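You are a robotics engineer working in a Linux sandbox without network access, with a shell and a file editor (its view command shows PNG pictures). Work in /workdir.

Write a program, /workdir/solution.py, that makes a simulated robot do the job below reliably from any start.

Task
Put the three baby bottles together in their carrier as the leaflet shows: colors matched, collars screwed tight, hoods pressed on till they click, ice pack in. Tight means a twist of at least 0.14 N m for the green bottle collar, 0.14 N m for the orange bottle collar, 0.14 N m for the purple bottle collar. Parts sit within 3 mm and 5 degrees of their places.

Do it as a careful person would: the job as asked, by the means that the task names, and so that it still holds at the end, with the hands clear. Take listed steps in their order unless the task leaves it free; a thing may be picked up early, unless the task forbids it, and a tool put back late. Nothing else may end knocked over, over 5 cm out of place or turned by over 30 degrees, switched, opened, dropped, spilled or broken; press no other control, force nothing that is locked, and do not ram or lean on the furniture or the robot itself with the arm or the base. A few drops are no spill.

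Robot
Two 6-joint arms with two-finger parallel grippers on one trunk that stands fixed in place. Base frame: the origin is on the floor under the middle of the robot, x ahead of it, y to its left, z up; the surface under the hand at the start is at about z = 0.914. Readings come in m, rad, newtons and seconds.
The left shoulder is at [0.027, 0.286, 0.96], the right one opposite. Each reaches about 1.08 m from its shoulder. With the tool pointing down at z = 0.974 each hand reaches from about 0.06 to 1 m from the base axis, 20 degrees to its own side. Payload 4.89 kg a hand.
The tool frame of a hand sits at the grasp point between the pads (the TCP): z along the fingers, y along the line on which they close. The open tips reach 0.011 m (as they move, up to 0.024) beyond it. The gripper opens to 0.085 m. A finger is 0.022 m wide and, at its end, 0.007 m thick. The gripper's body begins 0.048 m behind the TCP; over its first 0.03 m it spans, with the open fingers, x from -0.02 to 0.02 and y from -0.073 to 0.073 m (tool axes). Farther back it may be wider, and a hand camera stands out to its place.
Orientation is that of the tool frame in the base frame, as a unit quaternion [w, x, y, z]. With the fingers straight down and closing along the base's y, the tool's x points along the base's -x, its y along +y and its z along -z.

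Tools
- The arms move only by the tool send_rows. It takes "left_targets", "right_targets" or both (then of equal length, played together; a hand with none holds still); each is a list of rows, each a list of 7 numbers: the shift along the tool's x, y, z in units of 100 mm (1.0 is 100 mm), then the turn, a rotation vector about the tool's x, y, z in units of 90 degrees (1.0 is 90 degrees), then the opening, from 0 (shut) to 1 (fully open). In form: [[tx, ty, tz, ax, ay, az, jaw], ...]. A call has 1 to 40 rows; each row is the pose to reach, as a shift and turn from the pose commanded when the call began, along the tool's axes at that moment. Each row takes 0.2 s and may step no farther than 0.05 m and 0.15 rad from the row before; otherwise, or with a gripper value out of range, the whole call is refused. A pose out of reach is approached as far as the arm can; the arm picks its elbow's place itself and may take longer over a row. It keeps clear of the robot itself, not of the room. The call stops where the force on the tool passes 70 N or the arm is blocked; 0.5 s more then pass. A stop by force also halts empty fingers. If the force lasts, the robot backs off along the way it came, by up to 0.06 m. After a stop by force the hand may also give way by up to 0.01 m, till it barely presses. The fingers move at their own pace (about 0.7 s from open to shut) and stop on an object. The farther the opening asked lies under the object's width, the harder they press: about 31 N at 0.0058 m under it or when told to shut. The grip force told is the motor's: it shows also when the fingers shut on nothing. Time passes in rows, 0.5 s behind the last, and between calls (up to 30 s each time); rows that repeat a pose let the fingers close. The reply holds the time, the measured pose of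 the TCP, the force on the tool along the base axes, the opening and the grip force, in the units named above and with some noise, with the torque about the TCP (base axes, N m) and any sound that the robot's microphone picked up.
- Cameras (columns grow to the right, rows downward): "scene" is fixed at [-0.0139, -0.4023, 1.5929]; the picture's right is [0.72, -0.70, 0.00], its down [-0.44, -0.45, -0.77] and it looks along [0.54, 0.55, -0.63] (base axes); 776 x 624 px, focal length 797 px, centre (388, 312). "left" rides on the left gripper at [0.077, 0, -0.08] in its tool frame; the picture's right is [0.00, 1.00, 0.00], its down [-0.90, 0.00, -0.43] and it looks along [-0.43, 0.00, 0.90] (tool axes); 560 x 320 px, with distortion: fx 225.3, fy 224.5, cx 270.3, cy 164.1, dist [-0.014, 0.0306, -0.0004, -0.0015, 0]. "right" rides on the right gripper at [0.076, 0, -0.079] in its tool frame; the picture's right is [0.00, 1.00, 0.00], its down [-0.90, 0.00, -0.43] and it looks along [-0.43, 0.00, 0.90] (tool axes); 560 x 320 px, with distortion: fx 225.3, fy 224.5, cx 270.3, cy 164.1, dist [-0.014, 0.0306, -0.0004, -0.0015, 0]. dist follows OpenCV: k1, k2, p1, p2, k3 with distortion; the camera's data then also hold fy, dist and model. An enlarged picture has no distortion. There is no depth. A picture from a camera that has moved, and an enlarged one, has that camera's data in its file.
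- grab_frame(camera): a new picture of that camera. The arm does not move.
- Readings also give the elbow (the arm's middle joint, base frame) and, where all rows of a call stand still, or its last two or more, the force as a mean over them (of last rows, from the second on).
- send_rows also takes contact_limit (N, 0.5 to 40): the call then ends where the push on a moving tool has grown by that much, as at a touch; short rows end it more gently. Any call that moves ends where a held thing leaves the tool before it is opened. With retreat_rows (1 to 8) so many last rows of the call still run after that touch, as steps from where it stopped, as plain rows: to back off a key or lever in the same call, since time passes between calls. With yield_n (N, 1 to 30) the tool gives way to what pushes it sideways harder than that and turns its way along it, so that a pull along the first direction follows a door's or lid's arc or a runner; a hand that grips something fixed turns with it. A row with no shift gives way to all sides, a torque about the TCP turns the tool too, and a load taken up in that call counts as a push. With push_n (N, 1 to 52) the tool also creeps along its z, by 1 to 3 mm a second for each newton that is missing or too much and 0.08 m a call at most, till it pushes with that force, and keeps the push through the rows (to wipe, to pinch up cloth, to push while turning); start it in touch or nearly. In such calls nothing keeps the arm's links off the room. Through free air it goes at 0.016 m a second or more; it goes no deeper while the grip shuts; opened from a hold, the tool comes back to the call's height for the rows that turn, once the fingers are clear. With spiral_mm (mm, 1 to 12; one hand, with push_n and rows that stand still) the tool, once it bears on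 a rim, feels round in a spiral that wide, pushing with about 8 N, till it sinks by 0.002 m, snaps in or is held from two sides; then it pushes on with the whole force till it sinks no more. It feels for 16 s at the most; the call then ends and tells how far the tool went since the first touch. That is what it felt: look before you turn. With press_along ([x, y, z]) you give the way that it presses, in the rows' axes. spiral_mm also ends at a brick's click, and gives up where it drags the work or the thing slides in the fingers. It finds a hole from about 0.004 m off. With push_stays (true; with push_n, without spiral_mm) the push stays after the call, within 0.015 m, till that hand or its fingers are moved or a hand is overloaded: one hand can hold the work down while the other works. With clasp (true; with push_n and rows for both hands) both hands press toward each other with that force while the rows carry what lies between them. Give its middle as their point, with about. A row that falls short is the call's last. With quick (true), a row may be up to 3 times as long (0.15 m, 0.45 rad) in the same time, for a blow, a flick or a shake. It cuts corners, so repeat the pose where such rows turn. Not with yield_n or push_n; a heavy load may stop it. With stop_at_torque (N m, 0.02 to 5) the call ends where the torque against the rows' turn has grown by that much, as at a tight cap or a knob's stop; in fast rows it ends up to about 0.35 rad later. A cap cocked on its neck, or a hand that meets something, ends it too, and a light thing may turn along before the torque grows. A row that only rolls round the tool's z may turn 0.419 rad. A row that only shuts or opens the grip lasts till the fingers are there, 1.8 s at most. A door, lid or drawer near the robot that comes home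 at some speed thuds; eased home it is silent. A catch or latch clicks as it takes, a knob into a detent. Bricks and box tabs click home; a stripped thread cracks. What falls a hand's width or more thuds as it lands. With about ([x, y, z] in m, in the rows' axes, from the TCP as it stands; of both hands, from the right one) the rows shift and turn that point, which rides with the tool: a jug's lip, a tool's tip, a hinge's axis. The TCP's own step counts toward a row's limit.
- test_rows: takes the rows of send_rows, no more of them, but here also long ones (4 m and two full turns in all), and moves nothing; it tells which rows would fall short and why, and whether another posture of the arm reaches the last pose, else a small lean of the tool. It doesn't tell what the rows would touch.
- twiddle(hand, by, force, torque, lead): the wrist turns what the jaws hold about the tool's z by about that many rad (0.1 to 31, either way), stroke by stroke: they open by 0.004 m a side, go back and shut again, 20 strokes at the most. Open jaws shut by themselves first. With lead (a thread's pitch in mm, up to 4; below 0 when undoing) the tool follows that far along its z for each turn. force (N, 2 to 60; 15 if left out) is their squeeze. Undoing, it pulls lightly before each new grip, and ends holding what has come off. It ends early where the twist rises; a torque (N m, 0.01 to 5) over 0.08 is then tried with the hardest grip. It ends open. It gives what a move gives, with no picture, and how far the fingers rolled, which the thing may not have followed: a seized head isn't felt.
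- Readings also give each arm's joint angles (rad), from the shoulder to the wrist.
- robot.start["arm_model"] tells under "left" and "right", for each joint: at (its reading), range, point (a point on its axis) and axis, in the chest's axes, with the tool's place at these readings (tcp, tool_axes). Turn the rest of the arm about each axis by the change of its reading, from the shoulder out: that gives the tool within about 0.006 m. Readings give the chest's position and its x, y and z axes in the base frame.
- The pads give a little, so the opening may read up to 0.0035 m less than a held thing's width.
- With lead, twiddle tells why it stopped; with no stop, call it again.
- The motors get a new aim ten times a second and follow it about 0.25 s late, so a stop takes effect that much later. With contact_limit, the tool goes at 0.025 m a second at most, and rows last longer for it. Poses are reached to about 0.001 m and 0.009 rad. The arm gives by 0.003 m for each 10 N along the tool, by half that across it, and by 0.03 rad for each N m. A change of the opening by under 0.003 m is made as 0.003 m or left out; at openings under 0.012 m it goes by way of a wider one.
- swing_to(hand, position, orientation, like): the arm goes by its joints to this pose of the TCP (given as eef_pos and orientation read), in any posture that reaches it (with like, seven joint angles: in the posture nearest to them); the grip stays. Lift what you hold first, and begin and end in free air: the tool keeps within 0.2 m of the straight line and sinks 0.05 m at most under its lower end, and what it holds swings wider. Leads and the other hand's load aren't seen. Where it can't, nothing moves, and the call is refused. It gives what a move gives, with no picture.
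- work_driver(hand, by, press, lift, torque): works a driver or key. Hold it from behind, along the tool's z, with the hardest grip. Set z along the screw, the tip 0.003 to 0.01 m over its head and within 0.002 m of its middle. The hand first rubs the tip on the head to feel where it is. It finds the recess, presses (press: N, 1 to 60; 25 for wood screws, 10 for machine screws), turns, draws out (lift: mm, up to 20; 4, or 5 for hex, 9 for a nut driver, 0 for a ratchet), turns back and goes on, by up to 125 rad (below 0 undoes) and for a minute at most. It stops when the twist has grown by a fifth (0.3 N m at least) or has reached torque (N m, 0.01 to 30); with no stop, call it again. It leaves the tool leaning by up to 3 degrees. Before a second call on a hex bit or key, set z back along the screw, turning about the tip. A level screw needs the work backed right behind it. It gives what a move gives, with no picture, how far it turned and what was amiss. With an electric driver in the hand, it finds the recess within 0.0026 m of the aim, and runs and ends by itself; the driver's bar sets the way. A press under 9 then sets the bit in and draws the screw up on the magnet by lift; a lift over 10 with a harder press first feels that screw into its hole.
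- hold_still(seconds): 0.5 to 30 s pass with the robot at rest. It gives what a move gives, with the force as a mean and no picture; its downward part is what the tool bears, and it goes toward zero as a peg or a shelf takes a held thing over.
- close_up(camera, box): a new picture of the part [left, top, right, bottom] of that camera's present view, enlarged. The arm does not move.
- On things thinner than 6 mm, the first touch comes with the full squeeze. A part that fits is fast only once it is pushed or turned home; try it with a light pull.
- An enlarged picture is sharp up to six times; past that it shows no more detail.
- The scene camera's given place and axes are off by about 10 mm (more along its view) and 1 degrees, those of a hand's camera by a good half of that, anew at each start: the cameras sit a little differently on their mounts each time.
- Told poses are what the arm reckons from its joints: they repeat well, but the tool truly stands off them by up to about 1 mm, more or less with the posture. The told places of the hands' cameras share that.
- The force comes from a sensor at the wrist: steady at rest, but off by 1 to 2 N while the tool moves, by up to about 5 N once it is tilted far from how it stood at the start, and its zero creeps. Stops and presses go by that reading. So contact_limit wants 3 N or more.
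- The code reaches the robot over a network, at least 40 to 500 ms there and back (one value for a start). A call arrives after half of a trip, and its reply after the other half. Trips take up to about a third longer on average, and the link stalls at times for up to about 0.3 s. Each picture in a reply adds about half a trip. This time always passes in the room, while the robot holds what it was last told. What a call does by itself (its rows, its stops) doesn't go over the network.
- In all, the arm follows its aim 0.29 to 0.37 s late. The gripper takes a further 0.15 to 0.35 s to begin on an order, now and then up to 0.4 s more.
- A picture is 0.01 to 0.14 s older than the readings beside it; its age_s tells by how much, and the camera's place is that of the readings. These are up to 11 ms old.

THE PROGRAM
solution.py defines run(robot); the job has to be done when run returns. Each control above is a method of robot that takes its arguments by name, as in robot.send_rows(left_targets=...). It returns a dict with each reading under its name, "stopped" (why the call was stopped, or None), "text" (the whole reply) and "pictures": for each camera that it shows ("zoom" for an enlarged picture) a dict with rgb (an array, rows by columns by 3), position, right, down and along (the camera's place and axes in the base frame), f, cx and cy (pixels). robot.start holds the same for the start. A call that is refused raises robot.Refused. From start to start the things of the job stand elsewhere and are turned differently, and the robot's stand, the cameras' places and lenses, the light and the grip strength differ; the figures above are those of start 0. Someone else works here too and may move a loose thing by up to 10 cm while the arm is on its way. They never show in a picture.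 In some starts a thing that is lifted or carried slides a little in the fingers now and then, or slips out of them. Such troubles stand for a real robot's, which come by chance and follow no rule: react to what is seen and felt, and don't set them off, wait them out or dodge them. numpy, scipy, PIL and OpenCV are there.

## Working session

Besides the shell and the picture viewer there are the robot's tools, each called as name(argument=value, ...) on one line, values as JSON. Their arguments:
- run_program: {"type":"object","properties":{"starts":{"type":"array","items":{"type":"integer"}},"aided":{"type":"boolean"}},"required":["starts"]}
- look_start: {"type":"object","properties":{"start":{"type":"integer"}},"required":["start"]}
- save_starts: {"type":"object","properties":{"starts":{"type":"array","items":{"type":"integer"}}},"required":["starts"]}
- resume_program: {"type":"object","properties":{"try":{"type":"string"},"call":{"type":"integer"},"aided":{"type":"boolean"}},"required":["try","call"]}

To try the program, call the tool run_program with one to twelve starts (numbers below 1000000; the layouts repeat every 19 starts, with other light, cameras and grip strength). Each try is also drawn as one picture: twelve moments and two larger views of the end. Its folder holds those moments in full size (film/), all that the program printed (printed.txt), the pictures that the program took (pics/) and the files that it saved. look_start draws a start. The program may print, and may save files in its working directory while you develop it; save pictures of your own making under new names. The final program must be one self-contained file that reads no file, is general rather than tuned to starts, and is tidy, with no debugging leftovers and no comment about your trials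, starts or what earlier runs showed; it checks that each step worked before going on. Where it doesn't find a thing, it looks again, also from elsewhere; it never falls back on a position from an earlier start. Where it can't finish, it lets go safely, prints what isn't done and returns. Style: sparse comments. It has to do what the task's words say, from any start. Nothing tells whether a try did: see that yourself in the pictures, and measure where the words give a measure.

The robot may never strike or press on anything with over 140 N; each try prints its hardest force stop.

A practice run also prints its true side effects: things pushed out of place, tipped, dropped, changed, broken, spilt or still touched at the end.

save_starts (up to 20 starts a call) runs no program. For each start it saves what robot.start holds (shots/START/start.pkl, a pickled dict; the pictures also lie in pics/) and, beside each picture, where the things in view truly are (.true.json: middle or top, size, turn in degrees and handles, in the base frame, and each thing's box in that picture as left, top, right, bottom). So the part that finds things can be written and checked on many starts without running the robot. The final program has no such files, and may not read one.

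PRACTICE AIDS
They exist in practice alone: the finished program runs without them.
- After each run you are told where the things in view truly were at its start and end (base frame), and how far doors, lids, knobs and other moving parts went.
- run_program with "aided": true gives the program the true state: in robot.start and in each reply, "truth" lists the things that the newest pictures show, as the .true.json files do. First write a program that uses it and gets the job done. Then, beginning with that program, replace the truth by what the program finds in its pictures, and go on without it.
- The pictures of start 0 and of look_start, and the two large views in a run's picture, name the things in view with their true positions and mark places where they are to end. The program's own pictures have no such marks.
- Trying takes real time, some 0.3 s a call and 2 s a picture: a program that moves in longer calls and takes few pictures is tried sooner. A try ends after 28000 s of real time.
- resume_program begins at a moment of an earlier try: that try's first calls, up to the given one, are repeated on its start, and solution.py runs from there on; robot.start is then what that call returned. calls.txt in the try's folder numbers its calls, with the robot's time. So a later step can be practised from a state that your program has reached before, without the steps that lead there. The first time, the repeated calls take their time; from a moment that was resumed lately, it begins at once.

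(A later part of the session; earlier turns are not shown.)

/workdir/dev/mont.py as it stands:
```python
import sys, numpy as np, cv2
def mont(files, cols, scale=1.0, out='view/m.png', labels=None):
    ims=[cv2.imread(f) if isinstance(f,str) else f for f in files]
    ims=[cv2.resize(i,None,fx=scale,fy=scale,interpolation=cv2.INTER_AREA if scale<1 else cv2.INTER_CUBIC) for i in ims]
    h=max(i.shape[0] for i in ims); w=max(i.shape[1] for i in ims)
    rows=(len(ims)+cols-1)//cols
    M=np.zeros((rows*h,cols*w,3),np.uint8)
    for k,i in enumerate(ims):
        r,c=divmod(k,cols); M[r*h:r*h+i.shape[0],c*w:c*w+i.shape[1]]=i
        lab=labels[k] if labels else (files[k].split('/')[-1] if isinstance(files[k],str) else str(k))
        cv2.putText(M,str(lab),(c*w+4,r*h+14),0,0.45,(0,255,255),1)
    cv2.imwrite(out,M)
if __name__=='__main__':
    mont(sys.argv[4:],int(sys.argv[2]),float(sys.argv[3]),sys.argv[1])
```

```bash
cd /workdir; ls -R runs/003_start8 | head -60; cut -c1-600 runs/003_start8/printed.txt | head -70; cat runs/003_start8/calls.txt
```

```text
runs/003_start8:
calls.txt
film
film.png
pics
printed.txt
solution.py

runs/003_start8/film:
00_0s.png
01_0s.png
02_0s.png
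03_6s.png
04_6s.png
05_6s.png
06_6s.png
07_6s.png
08_6s.png
09_6s.png
10_6s.png
11_6s.png

runs/003_start8/pics:
000_left.json
000_left.png
000_right.json
000_right.png
000_scene.json
000_scene.png
001_zoom.json
001_zoom.png
002_zoom.json
002_zoom.png
003_zoom.json
003_zoom.png
004_zoom.json
004_zoom.png
005_zoom.json
005_zoom.png
006_zoom.json
006_zoom.png
007_zoom.json
007_zoom.png
008_zoom.json
008_zoom.png
009_zoom.json
009_zoom.png
010_zoom.json
010_zoom.png
011_left.json
011_left.png
['Refused', 'start']
Refused no signature found for builtin type <class '__main__.Refused'>
[{'name': 'bottle carrier', 'centre': [0.501, 0.156, 0.932], 'size': [0.244, 0.122, 0.036], 'yaw': -77.0, 'tilt': 0, 'foot_top_z': [0.914, 0.95]}, {'name': 'green travel bottle', 'centre': [0.556, 0.395, 0.969], 'size': [0.052, 0.052, 0.11], 'yaw': -108.0, 'tilt': 0, 'foot_top_z': [0.914, 1.024]}, {'name': 'vent tube', 'centre': [0.494, 0.54, 0.977], 'size': [0.035, 0.034, 0.099], 'yaw': -85.0, 'tilt': 0, 'foot_top_z': [0.928, 1.027]}, {'name': 'bottle nipple', 'centre': [0.346, 0.058, 0.934], 'size': [0.035, 0.033, 0.041], 'yaw': -71.0, 'tilt': 0, 'foot_top_z': [0.914, 0.955]}, {'name': 'oran
2.08 times; it has an f, cx and cy of its own {'position': array([ 0.0263, -0.2486,  1.8117]), 'right': array([ 0.6172, -0.7868,  0.    ]), 'down': array([-0.6444, -0.5055, -0.5737]), 'along': array([ 0.4514,  0.3541, -0.819 ]), 'f': 1724.0, 'cx': 30.2, 'cy': 649.0, 'age_s': 0.076, 'rgb': (624, 776, 3)} dict_keys(['stopped', 'text', '2.08 times; it has an f, cx and cy of its own', 'truth', 'pictures'])
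4.46 times; it has an f, cx and cy of its own {'position': array([ 0.0263, -0.2486,  1.8117]), 'right': array([ 0.6172, -0.7868,  0.    ]), 'down': array([-0.6444, -0.5055, -0.5737]), 'along': array([ 0.4514,  0.3541, -0.819 ]), 'f': 3694.3, 'cx': -44.3, 'cy': 1390.6, 'age_s': 0.1, 'rgb': (624, 776, 3)} dict_keys(['stopped', 'text', '4.46 times; it has an f, cx and cy of its own', 'truth', 'pictures'])
3.90 times; it has an f, cx and cy of its own {'position': array([ 0.0263, -0.2486,  1.8117]), 'right': array([ 0.6172, -0.7868,  0.    ]), 'down': array([-0.6444, -0.5055, -0.5737]), 'along': array([ 0.4514,  0.3541, -0.819 ]), 'f': 3232.5, 'cx': -477.8, 'cy': 1060.8, 'age_s': 0.077, 'rgb': (624, 776, 3)} dict_keys(['stopped', 'text', '3.90 times; it has an f, cx and cy of its own', 'truth', 'pictures'])
4.16 times; it has an f, cx and cy of its own {'position': array([ 0.0263, -0.2486,  1.8117]), 'right': array([ 0.6172, -0.7868,  0.    ]), 'down': array([-0.6444, -0.5055, -0.5737]), 'along': array([ 0.4514,  0.3541, -0.819 ]), 'f': 3448.0, 'cx': 26.1, 'cy': 881.9, 'age_s': 0.098, 'rgb': (624, 776, 3)} dict_keys(['stopped', 'text', '4.16 times; it has an f, cx and cy of its own', 'truth', 'pictures'])
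4.16 times; it has an f, cx and cy of its own {'position': array([ 0.0263, -0.2486,  1.8117]), 'right': array([ 0.6172, -0.7868,  0.    ]), 'down': array([-0.6444, -0.5055, -0.5737]), 'along': array([ 0.4514,  0.3541, -0.819 ]), 'f': 3448.0, 'cx': -452.3, 'cy': 632.3, 'age_s': 0.075, 'rgb': (624, 776, 3)} dict_keys(['stopped', 'text', '4.16 times; it has an f, cx and cy of its own', 'truth', 'pictures'])
3.53 times; it has an f, cx and cy of its own {'position': array([ 0.0263, -0.2486,  1.8117]), 'right': array([ 0.6172, -0.7868,  0.    ]), 'down': array([-0.6444, -0.5055, -0.5737]), 'along': array([ 0.4514,  0.3541, -0.819 ]), 'f': 2923.6, 'cx': 486.8, 'cy': 283.8, 'age_s': 0.072, 'rgb': (624, 776, 3)} dict_keys(['stopped', 'text', '3.53 times; it has an f, cx and cy of its own', 'truth', 'pictures'])
3.47 times; it has an f, cx and cy of its own {'position': array([ 0.0263, -0.2486,  1.8117]), 'right': array([ 0.6172, -0.7868,  0.    ]), 'down': array([-0.6444, -0.5055, -0.5737]), 'along': array([ 0.4514,  0.3541, -0.819 ]), 'f': 2873.3, 'cx': -208.3, 'cy': 76.3, 'age_s': 0.093, 'rgb': (624, 776, 3)} dict_keys(['stopped', 'text', '3.47 times; it has an f, cx and cy of its own', 'truth', 'pictures'])
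4.46 times; it has an f, cx and cy of its own {'position': array([ 0.0263, -0.2486,  1.8117]), 'right': array([ 0.6172, -0.7868,  0.    ]), 'down': array([-0.6444, -0.5055, -0.5737]), 'along': array([ 0.4514,  0.3541, -0.819 ]), 'f': 3694.3, 'cx': 1426.5, 'cy': 1034.1, 'age_s': 0.097, 'rgb': (624, 776, 3)} dict_keys(['stopped', 'text', '4.46 times; it has an f, cx and cy of its own', 'truth', 'pictures'])
3.23 times; it has an f, cx and cy of its own {'position': array([ 0.0263, -0.2486,  1.8117]), 'right': array([ 0.6172, -0.7868,  0.    ]), 'down': array([-0.6444, -0.5055, -0.5737]), 'along': array([ 0.4514,  0.3541, -0.819 ]), 'f': 2679.9, 'cx': 834.2, 'cy': 625.6, 'age_s': 0.088, 'rgb': (624, 776, 3)} dict_keys(['stopped', 'text', '3.23 times; it has an f, cx and cy of its own', 'truth', 'pictures'])
1.98 times; it has an f, cx and cy of its own {'position': array([0.4329, 0.2348, 1.3011]), 'right': array([0.001 , 1.    , 0.0024]), 'down': array([ 0.9028, -0.002 ,  0.4299]), 'along': array([ 0.4299,  0.0017, -0.9028]), 'f': 445.5, 'cx': 220.6, 'cy': 206.8, 'age_s': 0.08, 'rgb': (318, 560, 3)}
taken dict_keys(['stopped', 'text', 'taken', 'truth', 'pictures'])
t: 4.2
left_eef_pos: [0.5091, 0.2346, 1.2293]
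left_orientation: [0.0, 0.0, 1.0, 0.001]
left_ft_force: [0.4, 0.7, -0.4]
left_wrist_torque: [-0.12, 0.06, -0.01]
left_finger_gap: 0.0853
left_grasp_force: 0.0
left_joint angles: [0.113, -0.037, 0.0, 1.384, 1.347, 1.573, 0.113]
left_elbow: [0.044, 0.415, 1.3849]
right_eef_pos: [0.4939, -0.265, 1.1926]
right_orientation: [0.0, 0.0, 1.0, 0.0]
right_ft_force: [0.0, 0.0, 0.2]
right_wrist_torque: [0.0, 0.0, 0.0]
right_finger_gap: 0.0853
right_grasp_force: 0.1
right_joint angles: [0.047, -0.112, 0.0, 1.55, 1.436, 1.571, 0.047]
right_elbow: [0.0119, -0.4152, 1.3821]
left joints allow a turn about the tool's z of: [3.142, -2.793]
chest position: [0.0001, 0.0001, 0.9601]
chest axes: [[1.0, 0.0, 0.0], [0.0, 1.0, 0.0], [0.0, 0.0, 1.0]] dict_keys(['stopped', 'text', 't', 'left_eef_pos', 'left_orientation', 'left_ft_force', 'left_wrist_torque', 'left_finger_gap', 'left_grasp_force', 'left_joint angles', 'left_elbow', 'right_eef_pos', 'right_orientation', 'right_ft_force', 'right_wrist_torque', 'right_finger_gap', 'right_grasp_force', 'right_joint angles', 'right_elbow', "left joints allow a turn about the tool's z of", 'chest position', 'chest axes', 'truth', 'pictures']) dict_keys([])
t: 5.9
left_eef_pos: [0.5091, 0.2346, 1.2293]
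left_orientation: [0.0, 0.0, 1.0, 0.001]
left_ft_force: [0.4, 0.8, -0.5]
left_mean force: [0.29, 0.77, -0.22]
left_wrist_torque: [-0.13, 0.07, -0.02]
left_finger_gap: 0.0853
left_grasp_force: 0.1
left_joint angles: [0.113, -0.037, 0.0, 1.384, 1.347, 1.573, 0.113]
left_elbow: [0.044, 0.415, 1.3849]
right_eef_pos: [0.4939, -0.265, 1.1926]
right_orientation: [0.0, 0.0, 1.0, 0.0]
right_ft_force: [-0.1, 0.1, -0.2]
right_mean force: [-0.02, 0.04, -0.03]
right_wrist_torque: [-0.02, -0.02, 0.0]
right_finger_gap: 0.0853
right_grasp_force: 0.0
right_joint angles: [0.047, -0.112, 0.0, 1.55, 1.436, 1.571, 0.047]
right_elbow: [0.0119, -0.4152, 1.3821]
chest position: [0.0001, 0.0001, 0.9601]
chest axes: [[1.0, 0.0, 0.0], [0.0, 1.0, 0.0], [0.0, 0.0, 1.0]] dict_keys(['stopped', 'text', 't', 'left_eef_pos', 'left_orientation', 'left_ft_force', 'left_mean force', 'left_wrist_torque', 'left_finger_gap', 'left_grasp_force', 'left_joint angles', 'left_elbow', 'right_eef_pos', 'right_orientation', 'right_ft_force', 'right_mean force', 'right_wrist_torque', 'right_finger_gap', 'right_grasp_force', 'right_joint angles', 'right_elbow', 'chest position', 'chest axes', 'truth', 'pictures']) dict_keys([])
1 0.1 s close_up
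2 0.4 s close_up
3 0.7 s close_up
4 1.0 s close_up
5 1.3 s close_up
6 1.7 s close_up
7 2.0 s close_up
8 2.3 s close_up
9 2.5 s close_up
10 2.8 s close_up
11 3.1 s grab_frame
12 4.2 s send_rows
13 5.9 s hold_still
```

```bash
cd /workdir; P=runs/003_start8/pics; python3 dev/mont.py view/a.png 2 1.0 $P/002_zoom.png $P/003_zoom.png $P/004_zoom.png $P/005_zoom.png; python3 dev/mont.py view/b.png 2 1.0 $P/006_zoom.png $P/007_zoom.png $P/008_zoom.png $P/009_zoom.png
```

```text
(no output)
```

View /workdir/view/a.png

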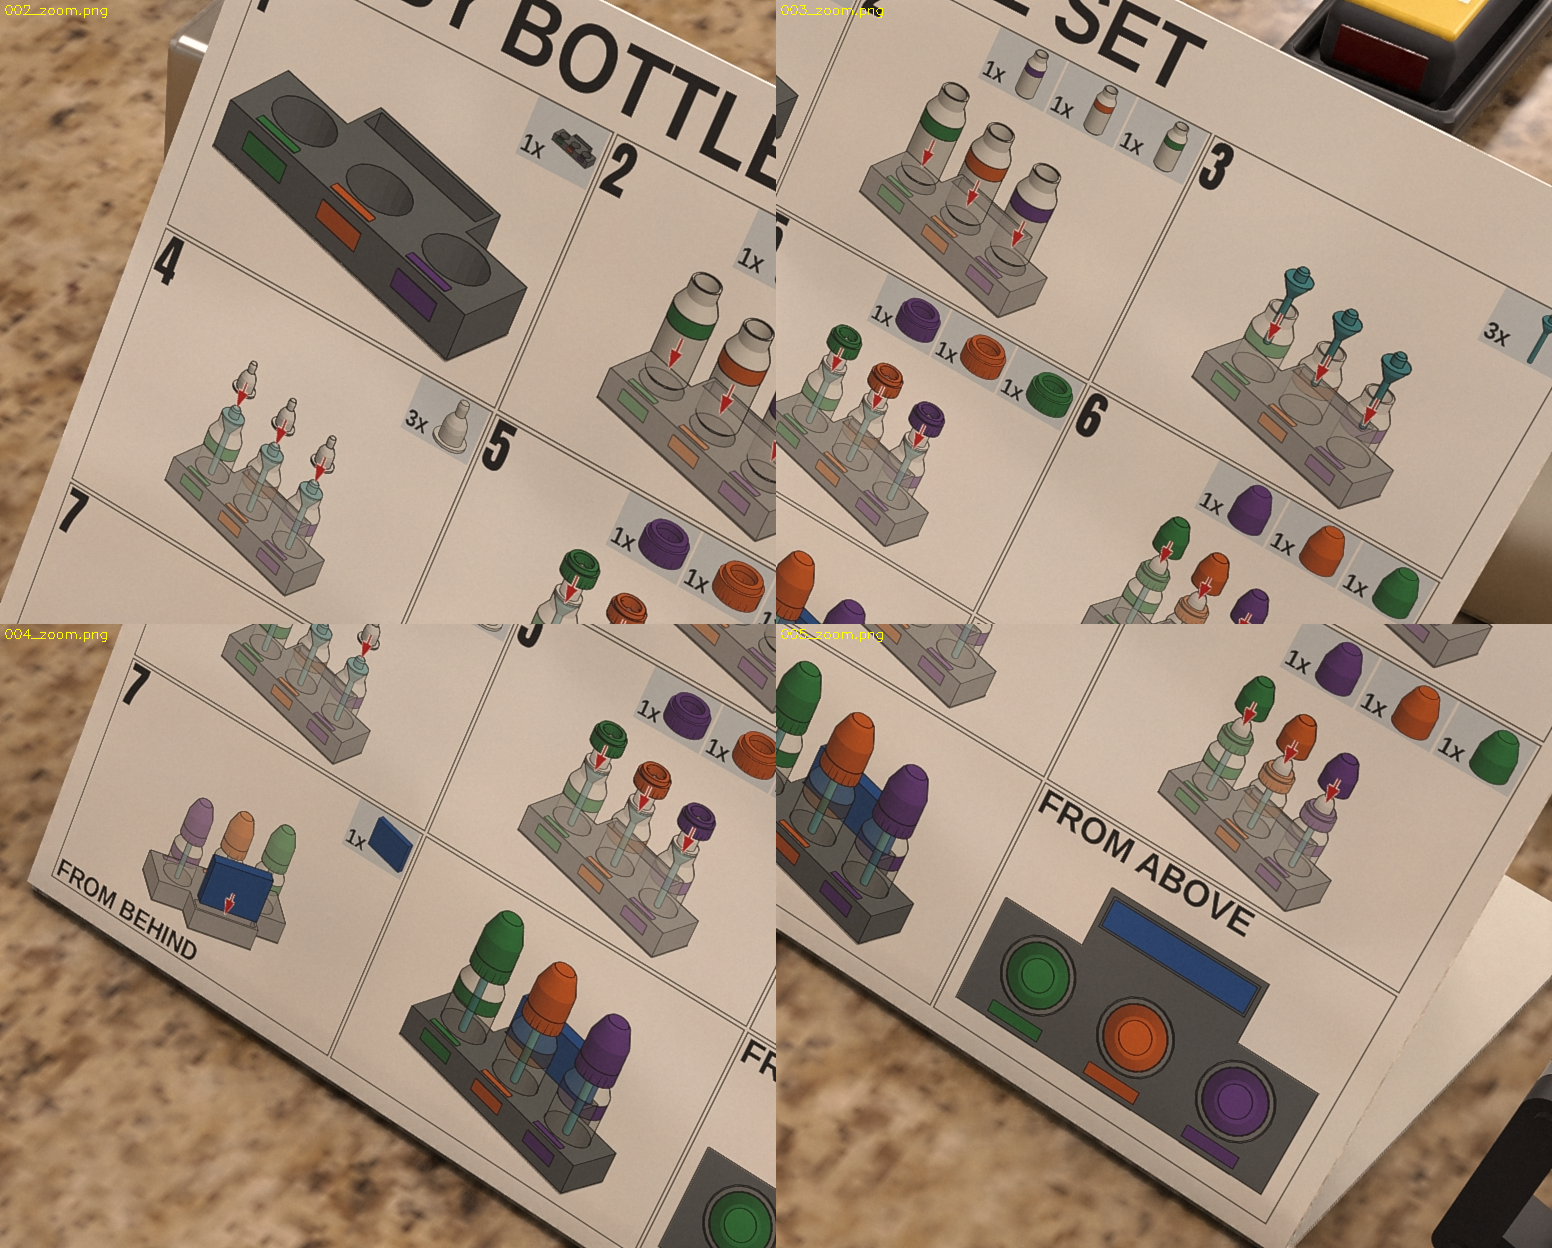

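View /workdir/view/b.png

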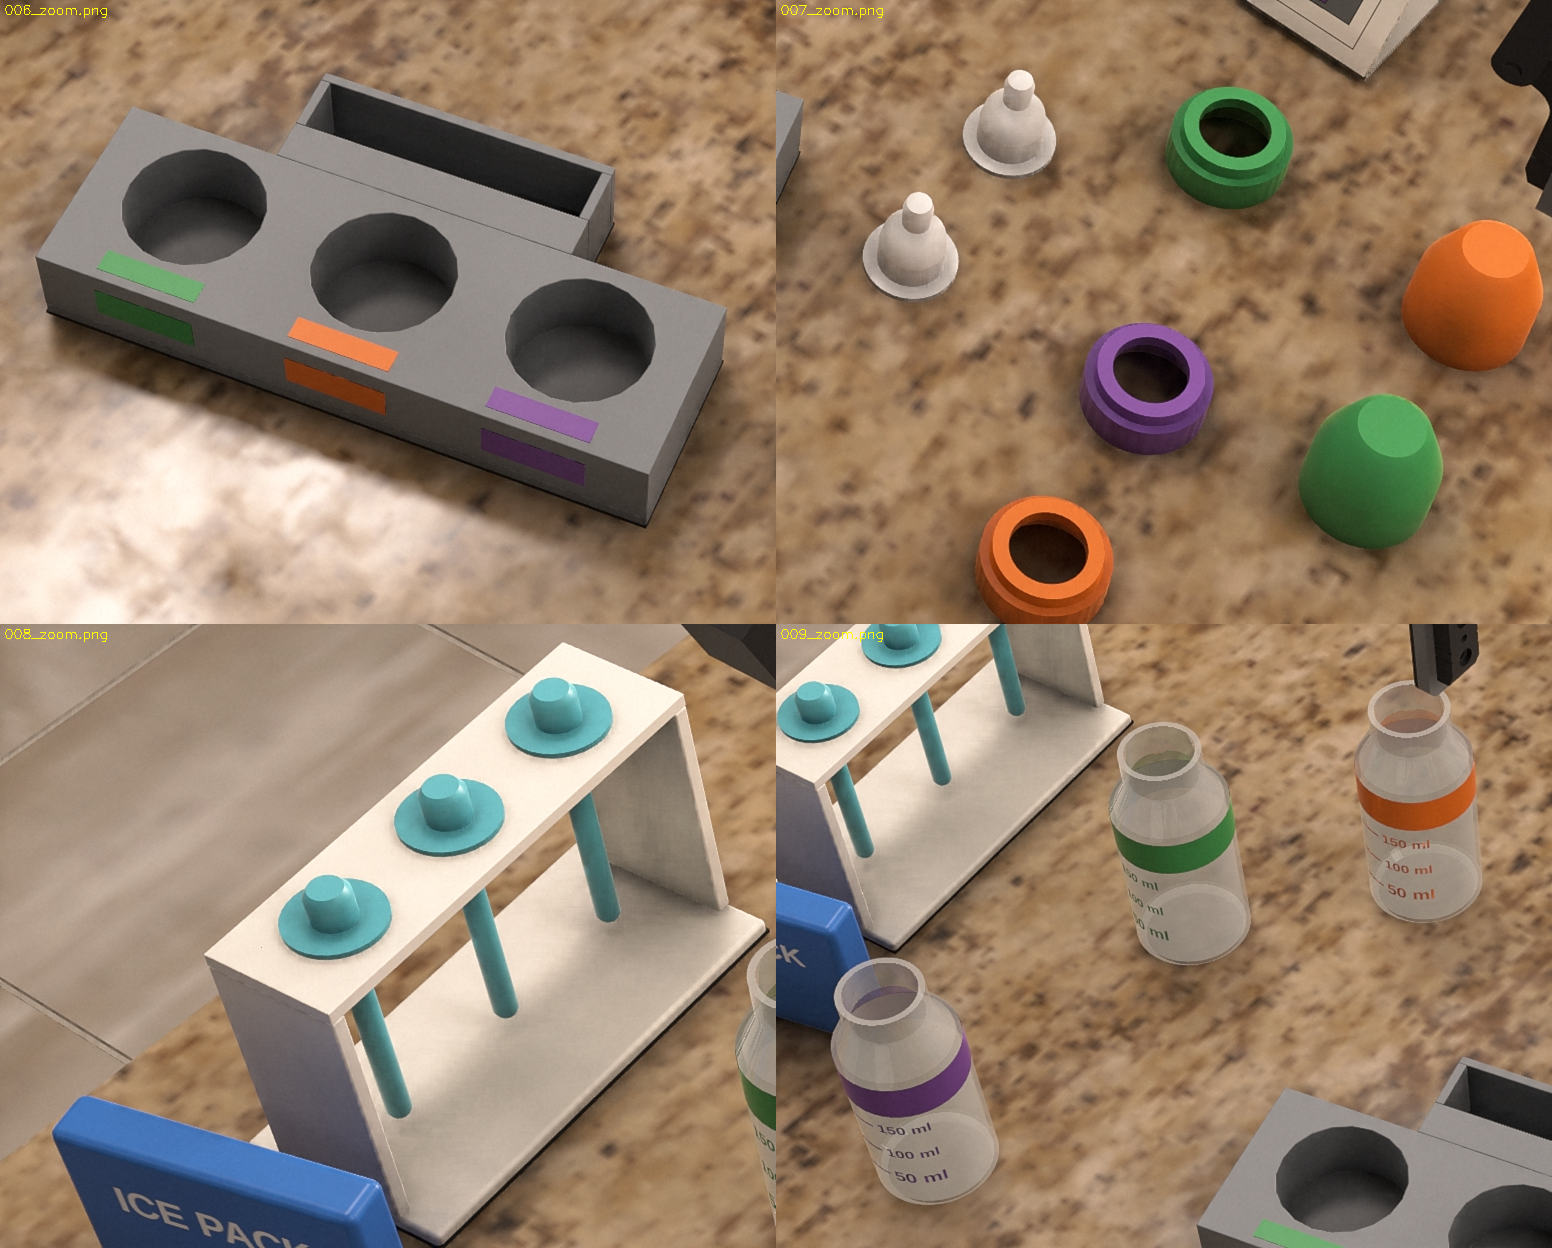

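```bash
cd /workdir; cat > dev/lib0.py <<'E'
import numpy as np, cv2, pickle, time
from scipy.spatial.transform import Rotation as Rot
DOWN = np.diag([-1.0, 1.0, -1.0])
def down(yaw=0.0, pitch=0.0, roll=0.0):
    return Rot.from_euler('z', yaw).as_matrix() @ DOWN @ Rot.from_rotvec([roll, pitch, 0]).as_matrix()
class Bot:
    def __init__(s, robot):
        s.r = robot; s.last = robot.start; s.jaw = {h: min(1, robot.start[h+'_finger_gap']/0.085) for h in ('left','right')}
        s.truth = robot.start.get('truth'); s.log=[]
    def pose(s, h):
        w,x,y,z = s.last[h+'_orientation']
        return np.array(s.last[h+'_eef_pos']), Rot.from_quat([x,y,z,w]).as_matrix()
    def call(s, name, **k):
        r = getattr(s.r, name)(**k)
        if 'left_eef_pos' in r: s.last = r
        if r.get('truth'): s.truth = r['truth']
        return r
    def show(s, tag, h):
        r=s.last
        skip=('left_','right_','chest','t:','left joints','right joints')
        extra=[l for l in r['text'].split('\n') if not l.startswith(skip)]
        print(tag, 't',r['t'], h, r[h+'_eef_pos'], r[h+'_orientation'], 'F', r.get(h+'_mean force', r[h+'_ft_force']), 'T', r[h+'_wrist_torque'], 'gap', r[h+'_finger_gap'], r[h+'_grasp_force'], r['stopped'], extra)
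    def move(s, h, p=None, R=None, step=0.04, turn=0.13, gap=None, hold=0, **k):
        if gap is not None: s.jaw[h] = min(1, gap/0.085)
        while True:
            p0, R0 = s.pose(h)
            p1 = p0 if p is None else np.array(p, float); R1 = R0 if R is None else R
            d = R0.T @ (p1-p0); w = Rot.from_matrix(R0.T @ R1).as_rotvec()
            n = int(max(1, np.ceil(np.linalg.norm(d)/step), np.ceil(np.linalg.norm(w)/turn)))
            rows = [[*(d*i/n/0.1), *(w*i/n/(np.pi/2)), s.jaw[h]] for i in range(1, n+1)]
            rows += [rows[-1]]*hold
            r = s.call('send_rows', **{h+'_targets': np.array(rows[:40]).tolist()}, **k)
            if len(rows) <= 40 or r['stopped']: return r
    def rel(s,h,d,**k):
        return s.move(h, s.pose(h)[0]+np.array(d), **k)
    def grip(s, h, gap):
        s.jaw[h] = min(1, gap/0.085)
        return s.call('send_rows', **{h+'_targets': [[0,0,0,0,0,0,s.jaw[h]]]*2})
    def snap(s, cam, tag=''):
        p = s.call('grab_frame', camera=cam)['pictures'][cam]
        s.log.append((tag, cam, p, s.pose(cam) if cam!='scene' else None, s.truth)); return p
    def zoom(s, cam, P, half, tag=''):
        if cam=='scene':
            c=s.r.start['pictures']['scene']; o=c['position']; A=np.array([c['right'],c['down'],c['along']]); f=c['f']; cx,cy=c['cx'],c['cy']; W,H=776,624
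        else:
            p,R=s.pose(cam); o=p+R@[0.077,0,-0.08]; A=np.array([[0,1,0],[-.903,0,-.43],[-.43,0,.903]])@R.T; f=225.3; cx,cy=270.3,164.1; W,H=560,320
        q=A@(np.array(P)-o); u,v=cx+f*q[0]/q[2], cy+f*q[1]/q[2]; hh=f*half/q[2]; hw=hh*W/H
        box=[int(max(0,u-hw)),int(max(0,v-hh)),int(min(W,u+hw)),int(min(H,v+hh))]
        try: pic=s.call('close_up', camera=cam, box=box)['pictures']['zoom']
        except s.r.Refused as e: print('refused',e,box); return
        s.log.append((tag, cam, pic, s.pose(cam) if cam!='scene' else None, s.truth)); return pic
    def things(s, name): return [t for t in s.truth if name in t['name']]
    def save(s, name='log.pkl'): pickle.dump(s.log, open(name,'wb'))
E
cat > dev/e1.py <<'E'
def run(robot):
    b=Bot(robot); T=list(b.truth)
    get=lambda n:[np.array(t['centre']) for t in T if n in t['name']]
    rad=np.radians
    b.move('right',[0.40,-0.35,1.25],down())
    for h,base in (('left',(0.48,0.2)),('right',(0.48,-0.1))):
        for (dx,dy,z,yaw,pitch,roll) in [(0,0,1.15,0,0,0),(0,0,1.15,80,0,0),(0,0,1.15,-80,0,0),(0.05,0,1.2,0,-20,0),(0,0,1.12,0,15,0),(0,0,1.12,0,0,20),(0,0,1.12,0,0,-20),(0,0,1.08,0,0,0)]:
            b.move(h,[base[0]+dx,base[1]+dy,z],down(rad(yaw),rad(pitch),rad(roll)),hold=1); b.show('cal',h)
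            b.snap(h,'cal')
        if h=='left':
            c=get('carrier')[0]
            b.move(h,[c[0]+0.05,c[1],1.1],down(0,rad(-25)),hold=1); b.zoom(h,c,0.08,'carrier')
            b.move(h,[c[0]-0.05,c[1],1.07],down(0,rad(0)),hold=1); b.zoom(h,c,0.08,'carrier')
            for n,hh in (('purple travel',0.065),('vent',0.06),('ice',0.06)):
                c=get(n)[0]
                b.move(h,[c[0],c[1],1.13],down())
                b.move(h,[c[0],c[1],1.07],down(),hold=1); b.zoom(h,c,hh,n); b.snap(h,n)
                b.move(h,[c[0]-0.07,c[1],1.07],down(0,rad(20)),hold=1); b.zoom(h,c,hh,n)
                b.rel(h,[0,0,0.06])
            b.move(h,[0.4,0.4,1.25],down())
        else:
            for n in ('nipple','orange bottle collar','green bottle hood'):
                c=get(n)[0]
                b.move(h,[c[0],c[1],1.05],down())
                b.move(h,[c[0],c[1],1.0],down(),hold=1); b.zoom(h,c,0.035,n); b.snap(h,n)
                b.move(h,[c[0]-0.05,c[1],0.995],down(0,rad(25)),hold=1); b.zoom(h,c,0.035,n)
                b.rel(h,[0,0,0.06])
    b.save()
E
cat dev/lib0.py dev/e1.py > solution.py
```

```text
(no output)
```

run_program(starts=[8], aided=true)

```text
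start 8: the program ran to its end; ended at 100 s after 80 calls; force stops 0; side effects: none; picture: runs/004_start8/film.png
truly, at the start (base frame, m): bottle carrier middle [0.501, 0.156, 0.932], turned -77.0 degrees; green travel bottle middle [0.556, 0.395, 0.969], turned -108.0 degrees; vent tube middle [0.494, 0.54, 0.977], turned -85.0 degrees; bottle nipple middle [0.346, 0.058, 0.934], turned -71.0 degrees; orange travel bottle middle [0.639, 0.325, 0.969], turned -80.0 degrees; vent tube middle [0.548, 0.544, 0.977], turned -85.0 degrees; bottle nipple middle [0.529, -0.019, 0.934], turned -104.0 degrees; purple travel bottle middle [0.391, 0.393, 0.969], turned -68.0 degrees; vent tube middle [0.603, 0.549, 0.977], turned -85.0 degrees; bottle nipple middle [0.597, -0.02, 0.934], turned -100.0 degrees; ice pack middle [0.413, 0.518, 0.951], turned -75.0 degrees; green bottle collar middle [0.638, -0.091, 0.924], turned -60.0 degrees; green bottle hood middle [0.543, -0.198, 0.937], turned -110.0 degrees; orange bottle collar middle [0.449, -0.124, 0.924], turned -116.0 degrees; orange bottle hood middle [0.628, -0.195, 0.937], turned -70.0 degrees; purple bottle collar middle [0.529, -0.118, 0.924], turned -76.0 degrees
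truly, at the end (base frame, m): bottle carrier middle [0.501, 0.156, 0.932], turned -77.0 degrees; green travel bottle middle [0.556, 0.395, 0.969], turned -108.0 degrees; vent tube middle [0.494, 0.54, 0.977], turned -85.0 degrees; bottle nipple middle [0.346, 0.058, 0.934], turned -71.0 degrees; orange travel bottle middle [0.639, 0.325, 0.969], turned -80.0 degrees; vent tube middle [0.548, 0.544, 0.977], turned -85.0 degrees; bottle nipple middle [0.529, -0.019, 0.934], turned -104.0 degrees; purple travel bottle middle [0.391, 0.393, 0.969], turned -68.0 degrees; vent tube middle [0.603, 0.549, 0.977], turned -85.0 degrees; bottle nipple middle [0.597, -0.02, 0.934], turned -100.0 degrees; ice pack middle [0.413, 0.518, 0.951], turned -75.0 degrees; green bottle collar middle [0.638, -0.091, 0.924], turned -60.0 degrees; green bottle hood middle [0.543, -0.198, 0.937], turned -110.0 degrees; orange bottle collar middle [0.449, -0.124, 0.924], turned -116.0 degrees; orange bottle hood middle [0.628, -0.195, 0.937], turned -70.0 degrees; purple bottle collar middle [0.529, -0.118, 0.924], turned -76.0 degrees
cal t 3.2 left [0.4798, 0.1999, 1.1497] [0.0, 0.0, 1.0, 0.001] F [0.1, 0.3, 0.3] T [-0.05, 0.01, 0.0] gap 0.0853 0.0 None []
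cal t 6.8 left [0.4798, 0.1999, 1.1498] [0.0, -0.643, 0.765, 0.001] F [1.1, -0.3, 0.2] T [0.03, 0.15, 0.01] gap 0.0853 0.0 None []
cal t 12.5 left [0.4803, 0.2003, 1.1502] [0.002, 0.645, 0.764, -0.003] F [-0.5, -1.1, -0.1] T [0.14, -0.09, -0.01] gap 0.0853 0.1 None []
cal t 16.2 left [0.5299, 0.1999, 1.2005] [0.176, -0.002, 0.984, 0.004] F [0.2, 0.2, -0.5] T [-0.05, -0.01, -0.03] gap 0.0853 0.0 None []
cal t 18.6 left [0.4792, 0.1999, 1.1201] [-0.132, 0.0, 0.991, -0.002] F [-0.1, -0.4, 0.5] T [0.04, -0.03, -0.01] gap 0.0853 0.2 None []
cal t 20.8 left [0.4803, 0.1998, 1.1199] [0.0, 0.003, 0.985, -0.173] F [0.8, 0.5, 0.6] T [-0.05, 0.1, -0.03] gap 0.0853 0.1 None []
cal t 23.3 left [0.4804, 0.1999, 1.1204] [0.001, -0.002, 0.985, 0.174] F [-1.1, -1.1, 0.7] T [0.09, -0.18, -0.07] gap 0.0853 0.0 None []
cal t 25.2 left [0.4798, 0.2001, 1.0801] [-0.002, -0.002, 1.0, -0.001] F [0.6, -0.5, 0.7] T [0.04, 0.09, 0.0] gap 0.0853 0.1 None []
cal t 55.8 right [0.4799, -0.0999, 1.15] [0.0, 0.0, 1.0, 0.0] F [-0.4, 0.4, 0.7] T [-0.06, -0.05, -0.01] gap 0.0853 0.1 None []
cal t 59.3 right [0.4799, -0.1, 1.1503] [0.0, -0.642, 0.767, 0.001] F [-0.6, -0.3, 1.0] T [0.02, -0.07, 0.01] gap 0.0853 0.0 None []
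cal t 65.0 right [0.4801, -0.1002, 1.15] [0.001, 0.643, 0.765, -0.001] F [-0.2, 0.6, 1.3] T [-0.08, -0.02, -0.01] gap 0.0853 0.1 None []
cal t 68.8 right [0.5301, -0.1, 1.2003] [0.175, -0.001, 0.985, 0.001] F [-0.2, -1.2, 0.5] T [0.16, -0.02, 0.08] gap 0.0853 0.1 None []
cal t 71.1 right [0.4797, -0.1001, 1.1206] [-0.131, -0.002, 0.991, 0.0] F [-0.6, 1.2, 0.4] T [-0.19, -0.07, 0.04] gap 0.0853 0.1 None []
cal t 73.2 right [0.48, -0.0999, 1.1196] [0.001, 0.001, 0.985, -0.173] F [0.8, 1.3, -0.5] T [-0.23, 0.13, -0.01] gap 0.0853 0.1 None []
cal t 75.7 right [0.4805, -0.0997, 1.1196] [-0.002, 0.001, 0.985, 0.172] F [-0.8, 0.1, 1.3] T [-0.06, -0.11, -0.06] gap 0.0853 0.0 None []
cal t 77.6 right [0.4795, -0.1004, 1.0799] [0.003, 0.001, 1.0, 0.001] F [-1.2, 0.6, 0.7] T [-0.11, -0.18, 0.02] gap 0.0853 0.0 None []
```

```bash
cd /workdir; ls runs/004_start8; python3 - <<'E'
import pickle,sys,glob; sys.path.insert(0,'dev')
from mont import mont
L=pickle.load(open(glob.glob('runs/004_start8/**/log.pkl',recursive=True)[0],'rb'))
print([(i,l[0],l[1]) for i,l in enumerate(L)])
idx=[i for i,l in enumerate(L) if l[0]!='cal']
mont([L[i][2]['rgb'][:,:,::-1] for i in idx],4,0.9,'view/a.png',idx)
idx=[i for i,l in enumerate(L) if l[0]=='cal'][:8]
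mont([L[i][2]['rgb'][:,:,::-1] for i in idx],4,0.8,'view/b.png',idx)
E
```

```text
calls.txt
film
film.png
log.pkl
pics
printed.txt
solution.py
[(0, 'cal', 'left'), (1, 'cal', 'left'), (2, 'cal', 'left'), (3, 'cal', 'left'), (4, 'cal', 'left'), (5, 'cal', 'left'), (6, 'cal', 'left'), (7, 'cal', 'left'), (8, 'carrier', 'left'), (9, 'carrier', 'left'), (10, 'purple travel', 'left'), (11, 'purple travel', 'left'), (12, 'purple travel', 'left'), (13, 'vent', 'left'), (14, 'vent', 'left'), (15, 'vent', 'left'), (16, 'ice', 'left'), (17, 'ice', 'left'), (18, 'ice', 'left'), (19, 'cal', 'right'), (20, 'cal', 'right'), (21, 'cal', 'right'), (22, 'cal', 'right'), (23, 'cal', 'right'), (24, 'cal', 'right'), (25, 'cal', 'right'), (26, 'cal', 'right'), (27, 'nipple', 'right'), (28, 'nipple', 'right'), (29, 'nipple', 'right'), (30, 'orange bottle collar', 'right'), (31, 'orange bottle collar', 'right'), (32, 'orange bottle collar', 'right'), (33, 'green bottle hood', 'right'), (34, 'green bottle hood', 'right'), (35, 'green bottle hood', 'right')]
```

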